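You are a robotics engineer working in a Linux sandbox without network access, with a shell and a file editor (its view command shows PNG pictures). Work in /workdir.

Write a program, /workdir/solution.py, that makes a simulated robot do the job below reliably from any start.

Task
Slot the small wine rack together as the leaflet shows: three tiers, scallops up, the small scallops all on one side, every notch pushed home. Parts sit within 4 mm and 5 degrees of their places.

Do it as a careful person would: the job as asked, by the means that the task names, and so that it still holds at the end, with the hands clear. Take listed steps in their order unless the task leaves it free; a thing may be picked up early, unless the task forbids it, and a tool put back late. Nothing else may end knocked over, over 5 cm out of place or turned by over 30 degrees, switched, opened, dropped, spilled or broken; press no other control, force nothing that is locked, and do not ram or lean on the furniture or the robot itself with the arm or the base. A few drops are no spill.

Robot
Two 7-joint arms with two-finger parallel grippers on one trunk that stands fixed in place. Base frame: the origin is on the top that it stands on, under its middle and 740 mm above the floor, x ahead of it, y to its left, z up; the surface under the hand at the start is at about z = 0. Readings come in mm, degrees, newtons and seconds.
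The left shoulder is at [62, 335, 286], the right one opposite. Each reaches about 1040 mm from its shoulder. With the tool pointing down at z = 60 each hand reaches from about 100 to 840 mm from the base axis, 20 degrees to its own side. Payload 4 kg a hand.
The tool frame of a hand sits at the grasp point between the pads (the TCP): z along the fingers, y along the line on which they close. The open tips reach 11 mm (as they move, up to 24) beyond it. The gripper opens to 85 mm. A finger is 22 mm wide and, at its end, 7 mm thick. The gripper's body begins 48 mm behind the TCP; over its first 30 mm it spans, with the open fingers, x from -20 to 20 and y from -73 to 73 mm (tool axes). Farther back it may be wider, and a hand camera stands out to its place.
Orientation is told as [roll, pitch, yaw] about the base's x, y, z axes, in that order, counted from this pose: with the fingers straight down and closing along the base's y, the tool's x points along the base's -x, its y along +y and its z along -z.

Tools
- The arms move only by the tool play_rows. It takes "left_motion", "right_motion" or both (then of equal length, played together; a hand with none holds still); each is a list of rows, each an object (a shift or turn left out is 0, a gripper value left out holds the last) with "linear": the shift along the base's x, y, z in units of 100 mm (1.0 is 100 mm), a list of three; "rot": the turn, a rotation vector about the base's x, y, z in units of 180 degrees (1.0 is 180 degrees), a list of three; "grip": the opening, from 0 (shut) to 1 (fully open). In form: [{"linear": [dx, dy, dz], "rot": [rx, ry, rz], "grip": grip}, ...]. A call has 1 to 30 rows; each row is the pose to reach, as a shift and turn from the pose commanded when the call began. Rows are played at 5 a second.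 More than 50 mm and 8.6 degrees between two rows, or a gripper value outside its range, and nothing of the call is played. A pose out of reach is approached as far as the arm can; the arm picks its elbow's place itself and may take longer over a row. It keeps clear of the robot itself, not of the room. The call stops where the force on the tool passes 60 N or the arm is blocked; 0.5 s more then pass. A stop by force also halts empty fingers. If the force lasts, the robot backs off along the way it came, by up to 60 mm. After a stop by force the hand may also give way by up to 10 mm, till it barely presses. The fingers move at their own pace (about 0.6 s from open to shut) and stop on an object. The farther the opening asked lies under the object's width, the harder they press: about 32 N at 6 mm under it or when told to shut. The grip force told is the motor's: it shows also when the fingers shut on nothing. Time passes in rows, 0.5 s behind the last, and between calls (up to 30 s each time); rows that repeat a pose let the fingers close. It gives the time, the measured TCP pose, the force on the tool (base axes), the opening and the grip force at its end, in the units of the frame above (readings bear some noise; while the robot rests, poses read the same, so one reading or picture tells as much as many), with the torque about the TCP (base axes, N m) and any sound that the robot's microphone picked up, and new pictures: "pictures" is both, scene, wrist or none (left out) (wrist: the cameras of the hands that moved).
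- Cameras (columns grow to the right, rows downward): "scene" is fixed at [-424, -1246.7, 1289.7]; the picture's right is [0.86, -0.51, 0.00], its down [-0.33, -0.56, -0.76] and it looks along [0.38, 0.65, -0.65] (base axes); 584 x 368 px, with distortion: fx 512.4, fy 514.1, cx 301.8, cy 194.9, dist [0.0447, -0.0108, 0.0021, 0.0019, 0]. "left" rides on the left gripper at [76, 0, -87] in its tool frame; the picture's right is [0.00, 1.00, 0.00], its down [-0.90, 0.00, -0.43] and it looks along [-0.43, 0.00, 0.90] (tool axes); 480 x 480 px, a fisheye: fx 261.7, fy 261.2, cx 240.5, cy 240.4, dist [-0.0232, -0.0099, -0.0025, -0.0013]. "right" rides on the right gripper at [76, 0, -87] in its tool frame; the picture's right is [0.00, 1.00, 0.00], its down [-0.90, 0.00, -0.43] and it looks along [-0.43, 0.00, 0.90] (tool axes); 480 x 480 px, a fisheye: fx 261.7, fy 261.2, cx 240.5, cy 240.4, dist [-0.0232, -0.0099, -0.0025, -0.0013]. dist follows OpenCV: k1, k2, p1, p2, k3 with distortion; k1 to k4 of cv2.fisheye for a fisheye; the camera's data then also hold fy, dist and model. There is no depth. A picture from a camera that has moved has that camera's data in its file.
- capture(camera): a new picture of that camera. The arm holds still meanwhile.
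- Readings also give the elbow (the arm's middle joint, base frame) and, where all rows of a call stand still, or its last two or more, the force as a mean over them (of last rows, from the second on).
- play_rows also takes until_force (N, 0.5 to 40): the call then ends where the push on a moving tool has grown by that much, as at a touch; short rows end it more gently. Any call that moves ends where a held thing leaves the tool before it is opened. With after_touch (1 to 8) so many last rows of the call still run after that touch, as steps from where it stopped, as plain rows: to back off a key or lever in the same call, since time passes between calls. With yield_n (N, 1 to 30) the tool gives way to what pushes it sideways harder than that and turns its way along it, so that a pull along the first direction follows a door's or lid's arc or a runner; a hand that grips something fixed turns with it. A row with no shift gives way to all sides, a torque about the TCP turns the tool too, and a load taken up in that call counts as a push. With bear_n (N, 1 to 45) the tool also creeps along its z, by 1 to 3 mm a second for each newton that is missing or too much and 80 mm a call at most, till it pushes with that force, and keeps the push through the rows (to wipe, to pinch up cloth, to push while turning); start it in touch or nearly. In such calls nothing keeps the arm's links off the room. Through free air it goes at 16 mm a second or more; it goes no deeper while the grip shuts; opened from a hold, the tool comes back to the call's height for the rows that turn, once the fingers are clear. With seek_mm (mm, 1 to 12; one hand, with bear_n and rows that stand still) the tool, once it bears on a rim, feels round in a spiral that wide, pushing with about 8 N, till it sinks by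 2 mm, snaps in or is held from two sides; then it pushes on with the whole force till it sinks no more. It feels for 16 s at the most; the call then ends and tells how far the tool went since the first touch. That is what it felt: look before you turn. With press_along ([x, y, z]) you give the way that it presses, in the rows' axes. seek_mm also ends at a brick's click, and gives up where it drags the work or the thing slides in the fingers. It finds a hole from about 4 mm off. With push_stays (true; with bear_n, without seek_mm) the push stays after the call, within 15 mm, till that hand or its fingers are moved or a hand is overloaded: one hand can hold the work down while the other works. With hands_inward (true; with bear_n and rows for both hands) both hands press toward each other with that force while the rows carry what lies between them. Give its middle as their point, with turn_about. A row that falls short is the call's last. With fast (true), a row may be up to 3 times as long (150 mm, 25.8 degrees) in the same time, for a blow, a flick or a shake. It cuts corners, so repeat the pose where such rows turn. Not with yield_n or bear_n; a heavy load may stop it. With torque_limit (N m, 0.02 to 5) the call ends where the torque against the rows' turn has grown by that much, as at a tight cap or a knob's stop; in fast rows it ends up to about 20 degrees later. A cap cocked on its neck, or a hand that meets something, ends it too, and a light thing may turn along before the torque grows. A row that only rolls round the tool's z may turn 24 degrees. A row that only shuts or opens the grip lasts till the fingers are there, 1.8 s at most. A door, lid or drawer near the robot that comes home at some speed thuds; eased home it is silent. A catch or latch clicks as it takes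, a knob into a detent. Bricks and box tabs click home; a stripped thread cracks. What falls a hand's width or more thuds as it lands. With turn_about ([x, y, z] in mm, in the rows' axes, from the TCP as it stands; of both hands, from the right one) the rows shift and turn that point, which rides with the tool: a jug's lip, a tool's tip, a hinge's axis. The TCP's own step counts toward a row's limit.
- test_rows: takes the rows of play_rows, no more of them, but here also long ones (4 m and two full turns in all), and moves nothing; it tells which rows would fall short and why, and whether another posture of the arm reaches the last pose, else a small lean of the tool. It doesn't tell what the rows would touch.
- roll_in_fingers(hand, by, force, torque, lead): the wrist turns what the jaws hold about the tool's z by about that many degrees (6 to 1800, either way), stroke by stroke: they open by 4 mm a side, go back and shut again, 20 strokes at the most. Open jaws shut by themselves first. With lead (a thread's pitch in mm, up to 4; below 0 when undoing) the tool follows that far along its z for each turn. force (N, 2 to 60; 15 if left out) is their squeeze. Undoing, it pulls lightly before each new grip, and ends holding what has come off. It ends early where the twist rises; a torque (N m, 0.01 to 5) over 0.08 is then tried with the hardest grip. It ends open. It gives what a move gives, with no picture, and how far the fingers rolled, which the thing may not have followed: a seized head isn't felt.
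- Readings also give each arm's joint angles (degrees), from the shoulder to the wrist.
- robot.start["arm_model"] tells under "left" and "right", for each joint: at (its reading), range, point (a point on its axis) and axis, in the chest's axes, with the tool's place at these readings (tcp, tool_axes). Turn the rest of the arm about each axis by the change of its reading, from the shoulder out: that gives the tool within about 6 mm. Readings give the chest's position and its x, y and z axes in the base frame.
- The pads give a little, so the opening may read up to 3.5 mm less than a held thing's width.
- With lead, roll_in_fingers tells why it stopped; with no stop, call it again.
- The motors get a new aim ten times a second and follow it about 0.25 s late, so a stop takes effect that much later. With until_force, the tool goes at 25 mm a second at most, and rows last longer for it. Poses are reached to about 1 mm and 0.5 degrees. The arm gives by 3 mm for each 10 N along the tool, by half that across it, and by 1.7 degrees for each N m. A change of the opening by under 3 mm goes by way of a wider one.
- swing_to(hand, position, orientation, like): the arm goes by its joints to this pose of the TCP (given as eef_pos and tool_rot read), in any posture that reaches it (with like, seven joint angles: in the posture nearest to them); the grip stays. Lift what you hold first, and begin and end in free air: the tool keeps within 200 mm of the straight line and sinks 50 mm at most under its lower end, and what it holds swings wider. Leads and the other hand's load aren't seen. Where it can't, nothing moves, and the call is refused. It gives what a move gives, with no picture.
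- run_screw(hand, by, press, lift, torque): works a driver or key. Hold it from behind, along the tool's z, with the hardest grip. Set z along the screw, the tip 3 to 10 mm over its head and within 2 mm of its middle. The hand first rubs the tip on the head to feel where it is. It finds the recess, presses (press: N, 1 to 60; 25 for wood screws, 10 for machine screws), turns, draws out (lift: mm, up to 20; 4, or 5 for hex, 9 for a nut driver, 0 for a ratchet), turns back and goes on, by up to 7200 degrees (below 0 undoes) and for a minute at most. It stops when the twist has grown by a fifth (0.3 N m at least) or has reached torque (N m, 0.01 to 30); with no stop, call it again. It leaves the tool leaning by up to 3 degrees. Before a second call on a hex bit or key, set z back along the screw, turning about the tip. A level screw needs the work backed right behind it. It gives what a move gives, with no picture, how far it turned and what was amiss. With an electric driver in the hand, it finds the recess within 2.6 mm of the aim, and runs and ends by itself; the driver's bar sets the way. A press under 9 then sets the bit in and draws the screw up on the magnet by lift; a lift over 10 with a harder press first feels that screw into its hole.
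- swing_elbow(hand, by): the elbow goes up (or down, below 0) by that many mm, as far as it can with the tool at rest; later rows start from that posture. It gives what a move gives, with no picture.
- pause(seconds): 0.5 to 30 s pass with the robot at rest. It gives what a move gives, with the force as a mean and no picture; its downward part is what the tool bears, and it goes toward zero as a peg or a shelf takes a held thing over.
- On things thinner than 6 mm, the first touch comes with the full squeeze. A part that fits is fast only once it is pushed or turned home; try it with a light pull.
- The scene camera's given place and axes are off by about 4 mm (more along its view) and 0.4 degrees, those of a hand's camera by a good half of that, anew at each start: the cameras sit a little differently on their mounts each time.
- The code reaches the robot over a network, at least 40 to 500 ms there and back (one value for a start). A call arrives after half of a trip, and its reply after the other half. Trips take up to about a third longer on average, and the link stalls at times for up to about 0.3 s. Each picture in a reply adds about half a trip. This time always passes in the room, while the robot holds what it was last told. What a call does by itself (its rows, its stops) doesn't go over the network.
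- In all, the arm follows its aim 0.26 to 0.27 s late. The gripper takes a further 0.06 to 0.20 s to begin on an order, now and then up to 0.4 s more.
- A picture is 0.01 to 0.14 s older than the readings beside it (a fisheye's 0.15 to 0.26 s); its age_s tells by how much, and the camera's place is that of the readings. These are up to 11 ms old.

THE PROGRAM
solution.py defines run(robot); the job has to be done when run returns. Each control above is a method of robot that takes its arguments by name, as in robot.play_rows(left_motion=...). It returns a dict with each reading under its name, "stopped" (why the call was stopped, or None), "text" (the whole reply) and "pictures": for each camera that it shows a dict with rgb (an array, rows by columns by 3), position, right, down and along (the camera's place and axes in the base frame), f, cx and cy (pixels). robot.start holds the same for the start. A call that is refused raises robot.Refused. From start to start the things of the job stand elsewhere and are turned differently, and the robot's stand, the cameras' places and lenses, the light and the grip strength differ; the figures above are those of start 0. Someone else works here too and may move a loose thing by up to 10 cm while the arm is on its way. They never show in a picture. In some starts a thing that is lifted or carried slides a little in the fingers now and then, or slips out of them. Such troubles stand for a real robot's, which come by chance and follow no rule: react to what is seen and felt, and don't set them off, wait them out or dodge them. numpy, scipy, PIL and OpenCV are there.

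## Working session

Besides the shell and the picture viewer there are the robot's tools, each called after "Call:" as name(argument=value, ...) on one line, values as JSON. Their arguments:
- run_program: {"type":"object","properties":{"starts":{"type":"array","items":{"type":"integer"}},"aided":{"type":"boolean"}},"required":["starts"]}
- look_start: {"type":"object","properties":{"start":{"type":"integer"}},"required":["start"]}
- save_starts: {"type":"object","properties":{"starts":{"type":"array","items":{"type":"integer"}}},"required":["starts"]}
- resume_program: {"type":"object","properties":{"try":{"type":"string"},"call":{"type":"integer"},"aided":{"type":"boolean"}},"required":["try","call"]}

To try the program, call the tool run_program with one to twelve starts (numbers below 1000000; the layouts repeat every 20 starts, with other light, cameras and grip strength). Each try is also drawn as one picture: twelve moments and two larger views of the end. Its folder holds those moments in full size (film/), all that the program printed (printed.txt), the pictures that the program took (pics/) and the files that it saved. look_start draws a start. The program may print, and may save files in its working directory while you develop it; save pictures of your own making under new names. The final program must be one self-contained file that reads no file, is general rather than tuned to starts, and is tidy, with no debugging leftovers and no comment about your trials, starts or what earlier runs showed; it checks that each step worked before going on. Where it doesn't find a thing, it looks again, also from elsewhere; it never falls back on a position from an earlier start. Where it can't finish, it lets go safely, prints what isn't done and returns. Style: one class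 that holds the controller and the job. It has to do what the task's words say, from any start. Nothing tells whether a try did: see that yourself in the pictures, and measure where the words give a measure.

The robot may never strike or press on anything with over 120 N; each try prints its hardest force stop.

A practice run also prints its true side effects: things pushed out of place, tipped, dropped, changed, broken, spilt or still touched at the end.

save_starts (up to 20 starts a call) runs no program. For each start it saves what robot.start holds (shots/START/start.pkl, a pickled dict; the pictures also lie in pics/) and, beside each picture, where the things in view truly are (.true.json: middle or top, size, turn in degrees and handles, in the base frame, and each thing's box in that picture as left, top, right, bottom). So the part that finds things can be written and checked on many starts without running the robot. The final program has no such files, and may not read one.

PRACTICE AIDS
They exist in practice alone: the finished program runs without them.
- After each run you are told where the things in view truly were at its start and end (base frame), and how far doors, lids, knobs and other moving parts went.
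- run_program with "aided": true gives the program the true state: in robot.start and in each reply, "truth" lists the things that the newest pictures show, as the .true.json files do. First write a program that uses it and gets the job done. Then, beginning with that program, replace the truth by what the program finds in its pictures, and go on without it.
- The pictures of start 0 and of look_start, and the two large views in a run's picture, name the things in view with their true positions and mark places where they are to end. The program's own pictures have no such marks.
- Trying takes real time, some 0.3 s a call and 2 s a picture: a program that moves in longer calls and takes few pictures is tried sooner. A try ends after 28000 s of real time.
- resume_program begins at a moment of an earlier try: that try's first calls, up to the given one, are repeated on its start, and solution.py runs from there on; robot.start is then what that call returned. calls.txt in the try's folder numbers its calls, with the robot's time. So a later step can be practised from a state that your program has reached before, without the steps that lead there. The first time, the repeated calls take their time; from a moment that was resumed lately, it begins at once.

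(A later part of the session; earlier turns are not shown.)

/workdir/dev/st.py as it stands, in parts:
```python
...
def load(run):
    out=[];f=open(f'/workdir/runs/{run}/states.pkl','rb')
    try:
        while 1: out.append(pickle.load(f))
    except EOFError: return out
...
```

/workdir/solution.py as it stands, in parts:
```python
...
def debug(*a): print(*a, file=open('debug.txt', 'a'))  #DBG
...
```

```bash
cd /workdir; grep -v "^  \(slot\|flip\|fill\|lying\|held\|seat\|calib\|bear\|down\)" runs/031_start104/debug.txt | cut -c1-260 | head -60; cat dev/pics.py
```

```text
  UNWIND 9.8 right [  9.6  16.   46.7  87.9 -12.   81.   37.8] [-25.2  13.5   0.   86.7  -0.2  79.6  25.2] 0.68
  UNWOUND 13.8 right [-23.5  13.7   2.1  86.4  -0.6  80.   25.7] None
survey 36.9 12 [('s', 334, -268), ('s', 245, -359), ('s', 263, -106), ('s', 231, -190), ('b', 290, 165), ('n', 291, 407), ('b', 318, 330), ('n', 360, 501), ('b', 292, 619), ('n', 320, 285), ('f', 350, -9), ('f', 346, 60)] 0.8
MOVE 36.9 bottle left [289.5 165.2] -> [560.  443.8   0. ] -90 PARK hold [ 0.   0.  33.2] 0 0 2.5
  pick 54.1 [-0.3 -0.3 -0.   0.  -0.   0. ] 0.87 surprise 0
  misfit 75.8 [0.  1.5 1.1]
MOVE 79.4 foot right [346.2  60.1] -> [188. 100.   0.] 90 slot hold [ 0.  0. 29.] 0 0 1.6
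  pick 92.7 [ 0.9 -0.4 -0.  -0.   0.   0.1] 0.8 surprise 0
  misfit 112.4 [1.  1.  0.5]
MOVE 116.0 foot left [349.9  -9.3] -> [411.1 100.6   0. ] 90 slot hold [ 0.  0. 29.] 0 0 2.7
  pick 126.5 [-0.1  0.3 -0.  -0.  -0.  -0. ] 0.76 surprise 0
  width 0.0
  UNWIND 142.8 left [-52.5  19.  -32.8  82.6  10.7  81.4  19.5] [-18.4  15.9  15.   83.9  -3.7  80.6  33.5] 0.65
  UNWOUND 146.5 left [-19.7  15.7  13.4  84.1  -3.3  80.4  33.2] None
  UNWIND 146.5 right [  7.   15.2  42.2  87.9 -10.2  81.   35.8] [-24.8  13.4  -0.   86.7   0.1  80.   24.8] 0.68
  UNWOUND 150.0 right [-24.4  13.4   0.3  86.8   0.2  79.9  24.6] None
survey 174.9 11 [('s', 334, -268), ('s', 246, -358), ('s', 263, -106), ('s', 231, -189), ('b', 318, 330), ('n', 291, 407), ('n', 360, 501), ('n', 320, 285), ('b', 292, 619), ('f', 363, 60)] 0.77
survey 215.0 12 [('s', 245, -358), ('s', 231, -189), ('s', 334, -268), ('s', 263, -106), ('b', 318, 330), ('n', 360, 501), ('n', 320, 285), ('n', 291, 407), ('b', 559, 444), ('b', 292, 619), ('f', 363, 60)] 0.77
MOVE 215.0 foot right [363.5  59.9] -> [411.1 100.6   0. ] 90 slot hold [ 0.  0. 29.] 0 0 2.2
  pick 238.0 [-0.4 -0.4 -0.  -0.  -0.  -0.1] 0.76 surprise 0
  misfit 257.8 [0.  0.9 0.1]
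MOVE 261.2 neck left [320.  285.5] -> [300.1 179.4  12. ] 0 slot hold [ 0.   0.  33.2] 0 0 4.0
  pick 271.1 [-0.  -0.2 -0.  -0.  -0.  -0. ] 0.82 surprise 129
  misfit 291.4 [0.3 0.1 0.6]
MOVE 294.9 bottle left [318.1 330.2] -> [298.8  22.2  12. ] 0 slot hold [ 0.   0.  33.2] 0 0 3.4
  pick 298.1 [-0.1 -0.4 -0.  -0.  -0.  -0.1] 0.84 surprise 0
  misfit 318.7 [1.6 0.1 1.2]
MOVE 322.8 side right [ 262.6 -105.6] -> [411.9 100.9  34. ] 90 slot hold [ 0.   0.  91.2] 0 0 3.3
  pick 338.5 [ 0.   0.7  0.   0.  -0.  -0.1] 0.84 surprise 0
  misfit 363.2 [0.  1.1 1.3]
  ASTRAY 369.3 right [-0.7 -0.6  4.7 -0.1 -0.3 -0.1] [44.9, 40.2, -11.1, 73.6, 8.2, 67.2, 33.8]
MOVE 369.3 side left [ 230.7 -189.4] -> [186.8 100.4  34. ] -90 slot hold [ 0.   0.  91.2] 0 0 4.5
  pick 383.1 [-0.   0.6 -0.   0.  -0.  -0. ] 0.74 surprise 0
  misfit 403.6 [0.1 0.3 1.2]
MOVE 407.3 neck left [290.8 407.1] -> [299.2 179.  114. ] 0 slot hold [ 0.   0.  34.2] 15 15 5.4
  pick 411.6 [-0.5 -0.1 -0.  -0.  -0.  -0.1] 0.82 surprise 0
  misfit 432.0 [0.3 0.2 0.9]
MOVE 435.9 bottle left [558.8 444.2] -> [299.6  22.7 114. ] 0 slot hold [ 0.   0.  33.2] 0 0 6.1
  pick 440.4 [-1.3  0.1 -0.  -0.   0.  -0. ] 0.83 surprise 0
  misfit 464.1 [0.2 0.4 3.5]
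MOVE 467.5 side right [ 333.8 -267.7] -> [187.3 101.2 136. ] 90 slot hold [ 0.   0.  91.2] 0 0 5.5
  pick 475.6 [-0.1 -0.4 -0.  -0.  -0.   0. ] 0.85 surprise 0
  misfit 500.2 [0.3 1.3 0.2]
MOVE 505.4 side right [ 245.4 -357.8] -> [411.3 100.8 136. ] -90 slot hold [ 0.   0.  92.2] 15 15 8.3
  pick 511.3 [-0.9 -0.3 -0.  -0.   0.  -0.2] 0.85 surprise 0
  misfit 533.1 [0.5 1.1 0.6]
  ASTRAY 538.2 right [ 2.1  0.3  5.6 -0.1  0.   0.1] [51.7, 27.3, 11.5, 78.6, -18.2, 65.4, -125.5]
MOVE 538.2 neck left [360.1 501.3] -> [300.4 179.7 216. ] 0 slot hold [ 0.   0.  33.2] 0 0 5.7
  pick 546.5 [-0.4 -0.2 -0.  -0.  -0.   0. ] 0.85 surprise 0
  misfit 567.3 [0.2 1.  0.8]
MOVE 570.7 bottle left [291.9 619.1] -> [300.5  22.3 216. ] 0 slot hold [ 0.   0.  33.2] 0 0 6.7
  pick 576.5 [-0.5 -0.3  0.  -0.  -0.   0.1] 0.85 surprise 0
  misfit 599.8 [0.4 0.1 1.2]
survey 631.0 12 [] 9
done 640.4 0
"""pics.py RUN t1 t2 ... : wrist pictures at these times, side by side"""
import sys,pickle,cv2,numpy as np
from PIL import Image
L=pickle.load(open('/workdir/runs/'+sys.argv[1]+'/log.pkl','rb'));ims=[];t=0
want=[float(a) for a in sys.argv[2:]]
for n,kw,c in L:
    t=c.get('time',t)
    if any(abs(t-w)<.06 for w in want):
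        for h,p in c['pictures'].items():
            if h=='scene': continue
            im=(255*(cv2.imdecode(p['rgb'],1)/255.)**.7).astype(np.uint8);cv2.putText(im,f'{t} {h}',(5,15),0,.5,(255,255,0));ims.append(im)
while len(ims)%3 and len(ims)>3: ims.append(0*ims[0])
Image.fromarray(np.vstack([np.hstack(ims[i:i+3]) for i in range(0,len(ims),3)])).save('/workdir/view/a.png')
```

```bash
cd /workdir/dev; cat src/20_vision.py; python - <<'E'
import pickle
L=pickle.load(open('/workdir/runs/031_start109/log.pkl','rb'))
t=0
for n,kw,c in L:
    t=c.get('time',t)
    if 705<t<746 or 865<t<920:
        if c['pictures']: print(t,n,list(c['pictures']),c.get('left_eef_pos'),c.get('left_tool_rot'),c.get('left_grip_width'))
E
```

```text
    # ------------------------------------------------------------------ board models

    @staticmethod
    def outline(kind):
        """The board's outline in its x-z plane, counter-clockwise."""
        length, height, notched_below, scallop = BOARDS[kind]
        end = length / 2
        inner, outer = end - NOTCH_INSET - NOTCH_WIDTH / 2, end - NOTCH_INSET + NOTCH_WIDTH / 2
        notch = [(inner - LEAD_IN, 0), (inner, LEAD_IN), (inner, NOTCH_DEPTH),
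                 (outer, NOTCH_DEPTH), (outer, LEAD_IN), (outer + LEAD_IN, 0)]
        half = (notch if notched_below else []) + [(end, 0), (end, height - CORNER), (end - CORNER, height)]
        half += [(x, height - z) for x, z in reversed(notch)]
        if scallop:
            width, depth = scallop
            radius = (width ** 2 + depth ** 2) / (2 * depth)
            arc = np.linspace(1, -1, 15) * np.arcsin(width / radius)
            half += [(SCALLOP_AT + radius * np.sin(a), height - depth + radius * (1 - np.cos(a))) for a in arc]
        return np.array(half + [(-x, z) for x, z in reversed(half)], float)

    def make_shape(self, kind):
        """Points on a board's edges with the faces that meet there, and a raster of its outline."""
        length, height = BOARDS[kind][:2]
        ring = self.outline(kind)
        steps = np.roll(ring, -1, axis=0) - ring
        sizes = np.linalg.norm(steps, axis=1)
        along = np.c_[steps[:, 0], 0 * sizes, steps[:, 1]] / sizes[:, None]
        normals = np.c_[along[:, 2], 0 * sizes, -along[:, 0]]
        across = np.array([0.0, 1.0, 0.0])
        rows = []
        for i, (x, z) in enumerate(ring):
            vertex = np.array([x, 0.0, z])
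            count = int(np.ceil(sizes[i] / 7.0)) if sizes[i] > 2 else 0
            for k in range(count):
                for side in (-1, 1):
                    point = vertex + along[i] * sizes[i] * (k + 0.5) / count + side * across * THICK / 2
                    rows.append((point, along[i], normals[i], side * across))
            if normals[i] @ normals[i - 1] < 0.9:
                rows += [(vertex + y * across, across, normals[i - 1], normals[i]) for y in (-5.0, 0.0, 5.0)]
        points, tangents, first, second = (np.array(column) for column in zip(*rows))
        raster = np.zeros((int(height * 4) + 1, int(length * 4) + 1), np.uint8)
        cv2.fillPoly(raster, [np.round((ring + (length / 2, 0)) * 4).astype(np.int32)], 1)
        raster = cv2.erode(raster, np.ones((3, 3), np.uint8), borderValue=0) > 0
        grid = corners(np.linspace(-length / 2 + 3, length / 2 - 3, int(length / 6)), (0,),
                       np.linspace(3, height - 3, min(8, int(height / 6))))
        body = grid[raster[(grid[:, 2] * 4).astype(int), ((grid[:, 0] + length / 2) * 4).astype(int)]]
        low, high = np.array([-length / 2, -THICK / 2, 0]), np.array([length / 2, THICK / 2, height])
        hull = corners(np.linspace(low[0], high[0], int(length / 12)), (low[1], high[1]), (0, height / 2, height))
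        return Record(length=length, height=height, points=points, tangents=tangents, first=first, second=second,
                      raster=raster, body=body, hull=hull, low=low, high=high)

    def hidden_by(self, kind, pose, eye, points):
        """Which points lie behind this board, seen from the eye."""
        shape = self.shapes[kind]
        back = inverse(pose)
        starts = apply(back, points)
        rays = apply(back, eye) - starts
        distance = np.linalg.norm(rays, axis=1)
        rays = rays / distance[:, None] + 1e-9
        near, far = (shape.low + 0.2 - starts) / rays, (shape.high - 0.2 - starts) / rays
        enter = np.maximum(np.minimum(near, far).max(axis=1), 0.6)
        leave = np.minimum(np.maximum(near, far).min(axis=1), distance)
        hidden = enter < leave
        depths = enter[hidden, None] + (leave - enter)[hidden, None] * np.linspace(0, 1, 16)
        inside = starts[hidden, None] + rays[hidden, None] * depths[..., None]
        cells = shape.raster[(inside[..., 2] * 4).astype(int), ((inside[..., 0] + shape.length / 2) * 4).astype(int)]
        hidden[hidden] = cells.any(axis=1)
        return hidden

    # ------------------------------------------------------------------ pictures

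    def make_view(self, hand, picture):
        """A hand camera's picture with its wood mask and the pixels that the gripper leaves free."""
        view = Record(hand=hand, tool=self.tool(hand), image=np.asarray(picture["rgb"], np.float32),
                      focal=np.array([picture["f"], picture["fy"]]), centre=np.array([picture["cx"], picture["cy"]]),
                      dist=np.asarray(picture["dist"], float))
        opening = self.opening(hand)
        view.key = hand, self.state['time'], opening, view.tool, int(view.image.astype(np.int64).sum())  #DBG
        free = np.zeros(view.image.shape[:2], np.uint8)
        cv2.circle(free, tuple(int(c) for c in view.centre), int(view.focal[0]), 1, -1)
        free[:3] = free[-3:] = free[:, :3] = free[:, -3:] = 0
        lens = frame(LENS_AXES, LENS_AT) @ self.mount[hand]
        for solid in self.gripper_solids(opening):
            dense = (solid[:, None, None] + np.linspace(0, 1, 5)[:, None] * (solid - solid[:, None])[:, :, None])
            pixels = self.to_pixels(view, apply(inverse(lens), dense.reshape(-1, 3)))
            cv2.fillConvexPoly(free, cv2.convexHull(np.round(pixels).astype(np.int32)), 0)
        view.free = cv2.erode(free, np.ones((5, 5), np.uint8)) > 0
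        smooth = cv2.GaussianBlur(view.image, (0, 0), 0.8) + 4.0
        light = smooth.sum(axis=2)
        unclipped = view.free & (smooth.max(axis=2) < 252)
        bright = unclipped & (light > np.percentile(light[unclipped], 70))
        redness = np.log(smooth[..., 0] / smooth[..., 1])
        view.redness = redness - np.median(redness[bright])
        view.light = light / np.median(light[bright])
        view.wood = (view.redness > 0.065) & (view.light < 0.95) & view.free
        view.white = float(np.median(light[bright])) / 3
        return view

    @staticmethod
    def finger_tip(opening):
        """How far the finger tips reach beyond the TCP."""
        return np.sqrt(57.2 ** 2 - (opening / 2 - 5.5) ** 2) - 33.0

    def gripper_solids(self, opening):
        """Convex pieces, as corner points in the tool frame, that hide the scene from the hand's camera."""
        half, tip = opening / 2, self.finger_tip(opening)
        solids = [corners((-14, 14), (-30, 30), (-47, -80))]
        for side in (-1, 1):
            solids.append(corners((-12, 12), (side * half, side * (half + 13)), (tip - 38, tip + 1)))
            solids.append(np.r_[corners((-16, 16), (side * half, side * (half + 30)), (tip - 40,)),
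                                corners((-21, 21), (side * 6, side * 74), (-78,))])
        return solids

    @staticmethod
    def to_pixels(view, points):
        """Fisheye projection of points given in the camera's own frame."""
        radius = np.hypot(points[..., 0], points[..., 1]) + 1e-9
        angle = np.minimum(np.arctan2(radius, points[..., 2]), 1.45)
        bent = angle * np.polyval(np.r_[view.dist[::-1], 1.0], angle ** 2)
        return points[..., :2] * (bent / radius)[..., None] * view.focal + view.centre

    def camera(self, view):
        return view.tool @ frame(LENS_AXES, LENS_AT) @ self.mount[view.hand]

    def project(self, view, points):
        return self.to_pixels(view, apply(inverse(self.camera(view)), points))

    @staticmethod
    def lookup(mask, pixels):
        """The values of a mask at these pixels; nothing outside the picture."""
        cells = np.round(pixels).astype(int)
        columns, rows = np.clip(cells[..., 0], 0, mask.shape[1] - 1), np.clip(cells[..., 1], 0, mask.shape[0] - 1)
        return mask[rows, columns] * ((columns == cells[..., 0]) & (rows == cells[..., 1]))

    @staticmethod
    def pose_in(part, view):
        """Where a part is in this view: a held part's pose is kept in the tool frame."""
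        return view.tool @ part.pose if part.held else part.pose

    # ------------------------------------------------------------------ fitting boards to edges

    def find_edges(self, view, part, others, reach):
        """Match the part's visible edges to the picture, up to reach pixels from where they are expected."""
        shape, pose = self.shapes[part.kind], self.pose_in(part, view)
        eye = self.camera(view)[:3, 3]
        sight = apply(inverse(pose), eye) - shape.points
        sight /= np.linalg.norm(sight, axis=1)[:, None]
        facing = np.c_[(sight * shape.first).sum(axis=1), (sight * shape.second).sum(axis=1)]
        rim = facing.min(axis=1) < 0.04
        points = apply(pose, shape.points)
        pixels = self.project(view, points)
        keep = (facing.max(axis=1) > 0.1) & self.lookup(view.free, pixels)
        if reach > 3.5:
            keep &= rim
        for other in others:
            if keep.any():
                keep[keep] = ~self.hidden_by(other.kind, self.pose_in(other, view), eye, points[keep])
        if keep.sum() < 4:
            return None
        points, pixels, rim = points[keep], pixels[keep], rim[keep]
        tangents = self.project(view, points + 0.5 * shape.tangents[keep] @ pose[:3, :3].T) - pixels
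        stretch = np.linalg.norm(tangents, axis=1)
        tangents /= stretch[:, None] + 1e-9
        normals = np.c_[-tangents[:, 1], tangents[:, 0]]
        outward = self.project(view, points + 0.3 * (shape.first + shape.second)[keep] @ pose[:3, :3].T) - pixels
        normals *= np.where((outward * normals).sum(axis=1) < 0, -1, 1)[:, None]

        offsets = np.arange(-reach - 1.5, reach + 1.6, 0.5)
        strips = (pixels[:, None] + offsets[:, None] * normals[:, None]).astype(np.float32)
        profile = sum(cv2.remap(view.image, strips + np.float32(k * tangents[:, None]), None, cv2.INTER_LINEAR)
                      for k in (-1.0, 0.0, 1.0)) / (3 * view.white)
        change = profile[:, 4:] + profile[:, 3:-1] - profile[:, 1:-3] - profile[:, :-4]
        slope = np.linalg.norm(change, axis=2) / 5.2
        offsets = offsets[2:-2]
        peak = (slope[:, 1:-1] >= slope[:, :-2]) & (slope[:, 1:-1] > slope[:, 2:])
        if reach > 3.5:
            peak &= change[:, 1:-1].sum(axis=2) > 0
        merit = peak * slope[:, 1:-1] * np.exp(-0.5 * (offsets[1:-1] / (0.8 * reach)) ** 2)
        best, rows = merit.argmax(axis=1) + 1, np.arange(len(points))
        before, strength, after = slope[rows, best - 1], slope[rows, best], slope[rows, best + 1]
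        offset = offsets[best] + 0.25 * (after - before) / np.maximum(2 * strength - before - after, 1e-6)
        found = pixels + offset[:, None] * normals
        good = (merit.max(axis=1) > 0) & (strength > 0.015) & (stretch * np.linalg.norm(points - eye, axis=1) > 30)
        good &= self.lookup(view.free, found) & (self.lookup(view.redness, found - 2 * normals) > 0.06)
        clear = rim & (self.lookup(view.redness, found + 3 * normals) < 0.08)
        weight = np.where(clear, 1.0, 0.25) * np.minimum(1.0, strength / 0.08) ** 2
        return Record(view=view, part=part, points=shape.points[keep][good], normals=normals[good], found=found[good],
                      weight=weight[good], clear=clear[good], expected=len(points))

    def linearise(self, edges):
        """Residuals in pixels, and their slopes for a twist of the part and of the camera, each in its own frame."""
        view = edges.view
        relative = inverse(self.camera(view)) @ self.pose_in(edges.part, view)
        seen = apply(relative, edges.points)
        pixels = self.to_pixels(view, seen)
        residual = ((edges.found - pixels) * edges.normals).sum(axis=1) - self.fringe[view.hand] * edges.clear
        slope = np.stack([((self.to_pixels(view, seen + 0.01 * unit) - pixels) * edges.normals).sum(axis=1) / 0.01
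                          for unit in np.eye(3)], axis=1)
        own = slope @ relative[:3, :3]
        return (residual, np.c_[own, np.radians(np.cross(edges.points, own))],
                -np.c_[slope, np.radians(np.cross(seen, slope)), -1.0 * edges.clear])

    def fit(self, views, parts, scene, reaches, calibrate=False):
        """Refine the poses of parts (and the cameras' mounts) on the edges in these views.

        A part's give holds the spread allowed around its pose, per axis of its own frame."""
        starts = [part.pose.copy() for part in parts]
        size = 6 * len(parts) + 14
        camera_at = {hand: 6 * len(parts) + 7 * i for i, hand in enumerate(HANDS)}
        prior = block_diag(*[np.diag(part.give ** -2.0) for part in parts], self.mount_trust)
        camera_drift = np.zeros(14)
        for reach in reaches:
            matches = [(i, self.find_edges(view, part, scene, reach)) for view in views for i, part in enumerate(parts)]
            matches = [(i, edges) for i, edges in matches if edges and len(edges.points)]
            for _ in range(3):
                normal, pull = np.zeros((size, size)), np.zeros(size)
                for i, edges in matches:
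                    edges.residual, of_part, of_camera = self.linearise(edges)
                    weight = edges.weight / (1 + (edges.residual / (0.25 * reach)) ** 2) ** 2 / 0.5 ** 2
                    slopes = np.c_[of_part, of_camera * calibrate]
                    cells = np.r_[6 * i + np.arange(6), camera_at[edges.view.hand] + np.arange(7)]
                    normal[np.ix_(cells, cells)] += slopes.T @ (slopes * weight[:, None])
                    pull[cells] += slopes.T @ (edges.residual * weight)
                drift = [untwist(inverse(start) @ part.pose) for start, part in zip(starts, parts)]
                step = np.linalg.solve(normal + prior, pull - prior @ np.concatenate(drift + [camera_drift]))
                camera_drift += step[-14:]
                for i, part in enumerate(parts):
                    part.pose = part.pose @ twist(step[6 * i:6 * i + 6])
                for hand, at in camera_at.items():
                    self.mount[hand] = self.mount[hand] @ twist(step[at:at + 6])
                    self.fringe[hand] += step[at + 6]
        if calibrate:
            covariance = np.linalg.inv(normal + prior)[-14:, -14:]
            self.mount_trust = np.linalg.inv(covariance + np.diag(np.tile(MOUNT_WANDER, 2) ** 2))
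        for i, part in enumerate(parts):
            own = [edges for j, edges in matches if j == i]
            part.expected = sum(edges.expected for edges in own)
            part.match = sum((np.abs(edges.residual) < 0.8).sum() for edges in own) / max(part.expected, 1)

    def search(self, views, part, scene, lifts, pitches):
        """Fit the part from each of these heights and slopes, counted from its pose; keep the best and plainest fit."""
        top = frame(origin=(0, 0, self.shapes[part.kind].height))
        fits, pivot = [], part.pose @ top
        for lift, pitch, _ in corners(lifts, pitches, (0,)):
            part.pose = pivot @ frame(turn("y", pitch), (0, 0, lift)) @ inverse(top)
            self.fit(views, [part], scene, (6, 4, 3, 2))
            shift = np.abs(untwist(inverse(pivot) @ part.pose @ top))
            fits.append((part.match - 0.05 * min(shift[0] + shift[4], 4), part.match, part.pose))
        _, part.match, part.pose = max(fits, key=lambda fit: fit[0])
706.7 play_rows ['left'] [300.0, 87.7, 248.1] [0.1, 0.3, -180.0] 18.1
714.0 play_rows ['left'] [196.2, 280.5, 137.6] [0.0, -30.1, -134.5] 27.4
719.8 play_rows ['left'] [196.5, 280.3, 29.5] [0.0, -30.1, -134.6] 17.7
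726.3 play_rows ['left'] [322.2, -68.7, 317.0] [-0.1, -30.1, 179.4] 17.7
729.7 play_rows ['left'] [320.9, -69.9, 274.3] [-0.1, -38.5, 179.3] 17.7
735.6 play_rows ['left'] [321.9, -69.1, 253.9] [0.4, -40.3, 179.8] 17.7
738.7 play_rows ['left'] [321.3, -69.4, 274.7] [0.3, -39.4, 179.8] 17.7
745.2 play_rows ['left'] [321.2, -69.7, 254.2] [0.1, -39.6, 179.9] 17.7
867.7 play_rows ['left'] [203.3, 289.4, 140.4] [0.1, -29.9, -134.8] 27.7
873.6 play_rows ['left'] [202.0, 287.5, 31.5] [0.1, -29.8, -134.8] 18.1
877.6 play_rows ['left'] [252.4, 335.9, 81.5] [0.1, -29.8, -134.8] 18.1
884.6 play_rows ['left'] [250.2, 336.0, 31.8] [0.0, -29.9, -135.3] 18.1
892.1 play_rows ['left'] [220.1, 303.9, 141.2] [0.0, -29.9, -135.3] 27.4
898.0 play_rows ['left'] [218.9, 305.3, 35.6] [0.0, -29.9, -135.3] 18.1
904.6 play_rows ['left'] [297.8, -69.4, 324.1] [0.1, -30.0, 179.8] 18.1
907.6 play_rows ['left'] [299.7, -69.1, 286.2] [0.2, -30.6, 179.7] 18.1
916.0 play_rows ['left'] [299.9, -69.7, 251.2] [-0.2, -30.6, 180.0] 18.1
```

```bash
cd /workdir/dev; python pics.py 031_start109 719.8 726.3 729.7 735.6 873.6 898.0
```

```text
(no output)
```

View /workdir/view/a.png

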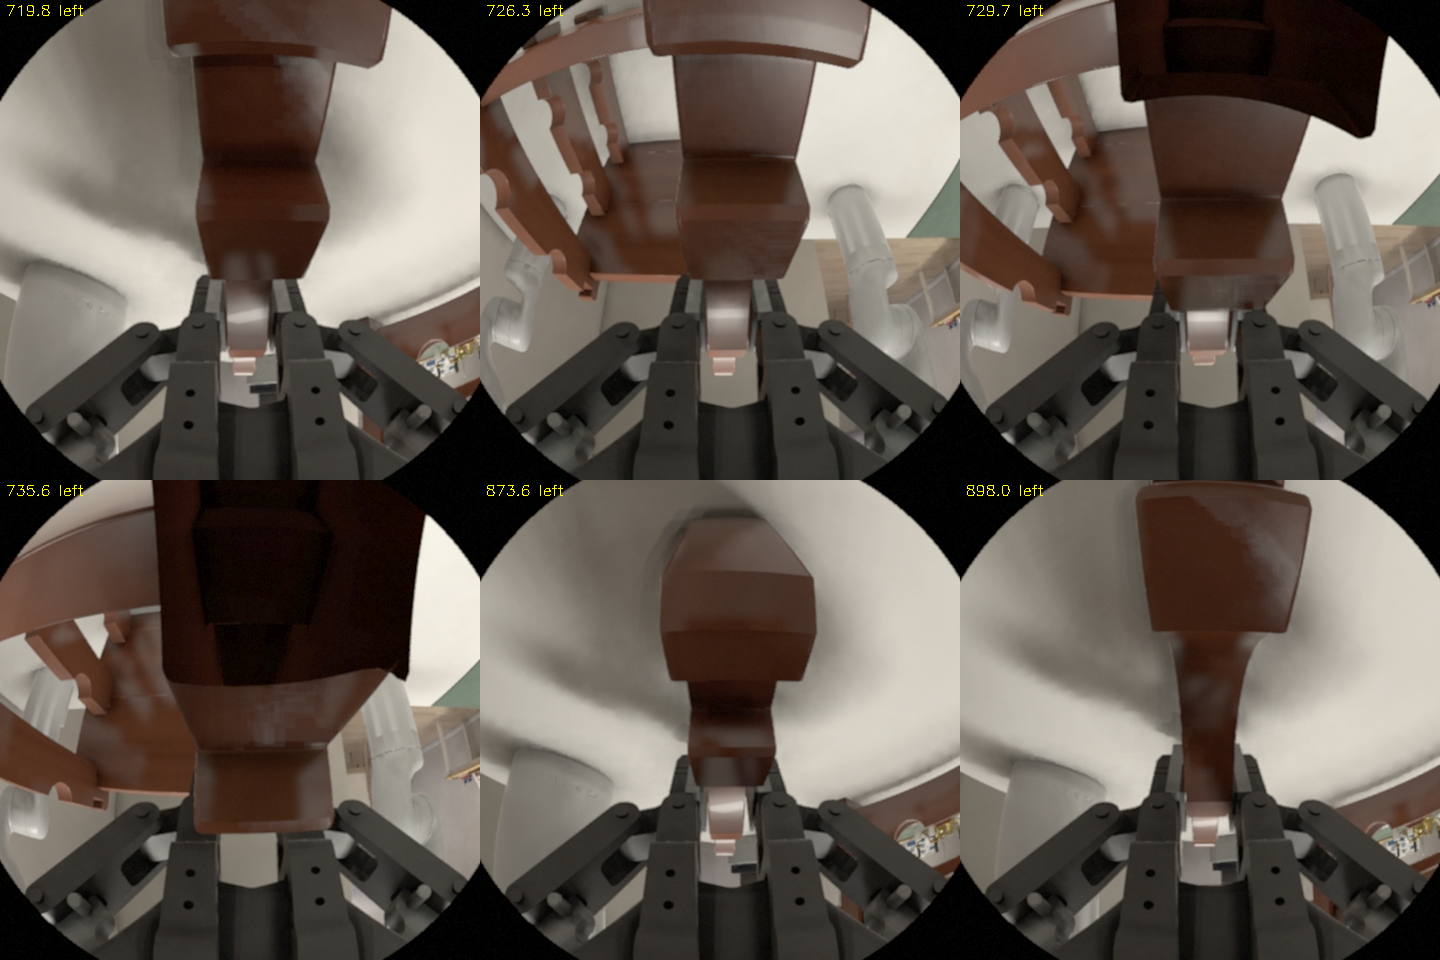

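```bash
cd /workdir/dev; ls; tail -42 ../solution.py; python - <<'E'
import glob,re,collections,numpy as np
S=collections.defaultdict(list)
for f in glob.glob('/workdir/runs/0[123]*/debug.txt'):
    key=None
    for l in open(f):
        if l.startswith('MOVE'):
            w=l.split();key=(w[2],w[-3],'off' if abs(float(l.split('hold [')[1].split()[0]))>5 else 'mid')
        if l.startswith('  calib') and key: S[key].append(float(l.split()[2]))
for k in sorted(S): print(k,len(S[k]),np.round(np.percentile(S[k],[0,5,50]),2))
E
```

```text
base.py
both.sh
build.py
cam.py
e1.py
e2.py
e3.py
e4.py
ed.py
ev.py
fin.py
kin.py
layouts.py
mkdrop.py
mkfind.py
mkresume.py
mktest.py
mont.py
new.py
off.py
pics.py
plansim.py
rec.py
replay.py
slips.py
sol_run010.py
sol_run015.py
sol_run018.py
sol_run026.py
sol_x2.py
sol_x3.py
sol_x4.py
src
src_run026
src_run028
st.py
sv.py
t1.py
t10.py
t11.py
t12.py
t13.py
t14.py
t15.py
t16.py
t17.py
t18.py
t2.py
t20.py
t21.py
t22.py
t23.py
t24.py
t25.py
t26.py
t27.py
t28.py
t29.py
t3.py
t30.py
t31.py
t32.py
t33.py
t34.py
t35.py
t36.py
t4.py
t5.py
t6.py
t7.py
t8.py
t9.py
vt.py
x1.py
x2.py
x3.py
x4.py
        with suppress(self.robot.Refused):
            for part in [part for part in self.parts if part.held]:
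                self.put_down(part)
            for hand in HANDS:
                self.retire(hand)
        missing = [f"{slot.kind} board of layer {slot.tier + 1}" for slot in self.slots if not slot.part]
        print("Not in place: " + ", ".join(missing) if missing else "The rack is complete.")
        debug('done', self.state['time'], len(missing))  #DBG


def run(robot):
    RackBuilder(robot).work()


class Recorder:
    def __init__(self, robot):
        self.robot, self.Refused, self.start, self.log = robot, robot.Refused, robot.start, []
        self.keep("start", {}, robot.start)

    def keep(self, name, kw, r):
        c = {k: v for k, v in r.items() if k != "pictures"}
        c["pictures"] = {h: {a: (cv2.imencode(".png", b)[1] if a == "rgb" else b) for a, b in p.items()} for h, p in (r.get("pictures") or {}).items()}
        self.log.append((name, kw, c))

    def __getattr__(self, name):
        def call(**kw):
            r = getattr(self.robot, name)(**kw)
            self.keep(name, kw, r)
            return r
        return call


plain_run = run


def run(robot):
    import pickle
    recorder = Recorder(robot)
    try:
        plain_run(recorder)
    finally:
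        pickle.dump(recorder.log, open("log.pkl", "wb"))
('bottle', '0', 'mid') 206 [0.53 0.63 0.76]
('bottle', '15', 'mid') 18 [0.32 0.52 0.64]
('bottle', '30', 'mid') 1 [0.42 0.42 0.42]
('bottle', '30', 'off') 2 [0.3  0.31 0.39]
('bottle', '33.2]', 'mid') 20 [0.62 0.64 0.76]
('bottle', '34.2]', 'mid') 1 [0.51 0.51 0.51]
('foot', '0', 'mid') 152 [0.54 0.6  0.68]
('foot', '0', 'off') 3 [0.77 0.78 0.85]
('foot', '15', 'mid') 4 [0.63 0.63 0.66]
('foot', '15', 'off') 4 [0.55 0.56 0.68]
('foot', '29.]', 'mid') 15 [0.33 0.54 0.69]
('foot', '30.]', 'mid') 1 [0.76 0.76 0.76]
('foot', '33.2]', 'mid') 3 [0.59 0.6  0.66]
('foot', '39.2]', 'mid') 2 [0.57 0.58 0.68]
('neck', '0', 'mid') 205 [0.56 0.62 0.73]
('neck', '0', 'off') 13 [0.54 0.57 0.64]
('neck', '15', 'mid') 24 [0.57 0.61 0.68]
('neck', '33.2]', 'mid') 22 [0.62 0.63 0.73]
('neck', '33.2]', 'off') 1 [0.58 0.58 0.58]
('neck', '34.2]', 'mid') 2 [0.73 0.74 0.78]
('side', '0', 'mid') 257 [0.44 0.56 0.65]
('side', '0', 'off') 5 [0.63 0.64 0.72]
('side', '15', 'mid') 42 [0.5  0.66 0.74]
('side', '91.2]', 'mid') 27 [0.41 0.42 0.63]
('side', '92.2]', 'mid') 5 [0.77 0.77 0.78]
```

```bash
cd /workdir/dev; cat replay.py; echo ------; cat off.py; echo -----; cat st.py; echo ----; cat slips.py; grep -n "search(" src/*.py; cat ed.py
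```

```text
"""Replay a run's log through the current source (replies are taken in order, whatever is asked)."""
import sys,pickle,cv2,numpy as np
class End(Exception): pass
class Replay:
    class Refused(Exception): pass
        s.L=pickle.load(open(path+'/log.pkl','rb'));s.i=0;s.start=s.get()
    def get(s,name=None):
        if s.i>=len(s.L): raise End
        n,kw,c=s.L[s.i];s.i+=1
        if name and n!=name: print('DIVERGED at',s.i-1,n,name);raise End
        c=dict(c);c['pictures']={h:dict(p,rgb=cv2.imdecode(p['rgb'],1)) for h,p in c['pictures'].items()}
        return c
    def __getattr__(s,name): return lambda **kw: s.get(name)
def builder(path,src='/workdir/solution.py'):
    ns={};exec(open(src).read(),ns);R=Replay(path);return ns,ns['RackBuilder'](R)
------
from vt import *
import cam,glob
SRC=sorted(glob.glob('/workdir/dev/src/*.py'))
def source():
    return open(SRC[0]).read()+'class Job:\n'+''.join(open(f).read() for f in SRC[1:])
exec(source())
def blank(state=None):
    J=Job.__new__(Job);J.shapes={k:J.make_shape(k) for k in BOARDS};J.mount={h:np.eye(4) for h in HANDS};J.fringe={h:-.4 for h in HANDS};J.state=state
    return J
def load(path):
    L=pickle.load(open(path+'/log.pkl','rb'))
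    for n,kw,c in L:
        for h,p in c['pictures'].items(): p['rgb']=cv2.imdecode(p['rgb'],1)
    return L
def survey_views(path,n=14):
    L=load(path);J=blank();V=[]
    for name,kw,c in L:
        if name!='capture': J.state=c
        for h in HANDS:
            if h in c['pictures']: V.append(J.make_view(h,c['pictures'][h]))
    return J,V

def rundir(s): return (glob.glob(f'/workdir/runs/00[67]_start{s}'))[0]
def true_parts(s):
    return [Record(kind=KIND[t['name']],pose=upright(*t['centre'][:2],t['yaw']),held=False,give=np.array([9,9,.01,.001,.001,5])) for t in cam.truth(s%20) if t['name'] in KIND]
def render(J,v,P):
    m=np.zeros((480,480),np.uint8)
    for p in P:
        ring=J.outline(p.kind);d=[]
        for a,b in zip(ring,np.roll(ring,-1,0)):
            n=max(1,int(np.linalg.norm(b-a)/8));d+=[a+(b-a)*k/n for k in range(n)]
        d=np.array(d)
        A,B=[J.project(v,apply(J.pose_in(p,v),np.c_[d[:,0],0*d[:,0]+y,d[:,1]])) for y in(-9,9)]
        for q in(A,B): cv2.fillPoly(m,[np.round(q*8).astype(np.int32)],1,shift=3)
        for i in range(len(d)): cv2.fillConvexPoly(m,np.round(np.array([A[i-1],A[i],B[i],B[i-1]])*8).astype(np.int32),1,shift=3)
    return m>0
def load_some(path,idx):
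    L=pickle.load(open(path+'/log.pkl','rb'))
    return L
def view_at(J,L,i,h):
    c=L[i][2];J.state=c;p=dict(c['pictures'][h])
    if p['rgb'].ndim<3: p['rgb']=cv2.imdecode(p['rgb'],1)
    return J.make_view(h,p)
def at_time(L,t): return [i for i,(n,k,c) in enumerate(L) if abs(c.get('time',-9)-t)<.05 and c['pictures']][0]
def g(v): return (255*(v.image/255.)**.7).astype(np.uint8)
-----
"""load(run) -> list of dumps; at(run,dump,src) -> ns,B,views"""
import pickle,numpy as np,cv2,replay
def load(run):
    out=[];f=open(f'/workdir/runs/{run}/states.pkl','rb')
    try:
        while 1: out.append(pickle.load(f))
    except EOFError: return out
def at(run,dump,src='/workdir/solution.py',say=print):
    ns,B=replay.builder('/workdir/runs/'+run,src);ns['debug']=say;B.dump=lambda *a:None
    name,t,extra,d,state=pickle.loads(pickle.dumps(dump));vars(B).update(d);views=[]
    if extra:
        want={(k[0],k[4]):k for k in extra};t0=min(k[1] for k in extra)-1
        for n,kw,c in B.robot.L:
            if not t0<=c.get('time',t)<=t+1: continue
            for h,p in c['pictures'].items():
                im=cv2.imdecode(p['rgb'],1);k=want.pop((h,int(im.astype(np.int64).sum())),None)
                if k:
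                    B.state=dict(state,**{h+'_grip_width':k[2]});v=B.make_view(h,dict(p,rgb=im));v.tool=k[3];views.append(v)
    B.state=state
    return ns,B,views
----
import sys,glob,re,os,numpy as np
for d in sorted(sum([glob.glob(f'/workdir/runs/{r}_*') for r in sys.argv[1:]],[])):
    f=d+'/debug.txt' if os.path.exists(d+'/debug.txt') else d+'/printed.txt'
    mv=None;pend=None;last=[];fal=''
    for l in open(f):
        if l.startswith('MOVE'): mv=l
        if l.startswith('  PUTBACK') and 'False' in l: pend=mv;fal=''
        if l.startswith('FALLEN'): fal+=l[6:].strip()[:50]+' '
        if l.startswith('survey'):
            cur=eval(l[l.index('['):l.rindex(']')+1])
            if pend:
                a,b=[np.array(x.split(),float) for x in re.findall(r'\[(.*?)\]',pend)[:2]];kind=pend.split()[2]
                new=[p for p in cur if p[0]==kind[0] and (np.hypot(p[1]-a[0],p[2]-a[1])<8 or all(np.hypot(p[1]-q[1],p[2]-q[2])>8 for q in last))]
                print(os.path.basename(d),kind,'z',b[2:],'path %.0f'%np.linalg.norm(a-b[:2]),'landed from source',[round(np.hypot(p[1]-a[0],p[2]-a[1])) for p in new],l.split()[2],fal)
            pend=None;last=cur
src/20_vision.py:240:    def search(self, views, part, scene, lifts, pitches):
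src/35_find.py:267:            self.search(views, part, scene, (0, 5, 11, 16, 22), (-4, 0, 4))
src/50_job.py:104:            self.search([view], part, self.parts, np.arange(-28, 9, 4), np.arange(-16, 17, 4))
def sub(f,a,b):
    p='/workdir/dev/src/'+f;t=open(p).read();assert t.count(a)==1,(f,a,t.count(a));open(p,'w').write(t.replace(a,b))
def between(f,a,z,b):
    """replace from the start of a up to (not including) z"""
    p='/workdir/dev/src/'+f;t=open(p).read();assert t.count(a)==1,(f,a,t.count(a));i=t.index(a);j=t.index(z,i+1) if z else len(t);open(p,'w').write(t[:i]+b+t[j:])
```

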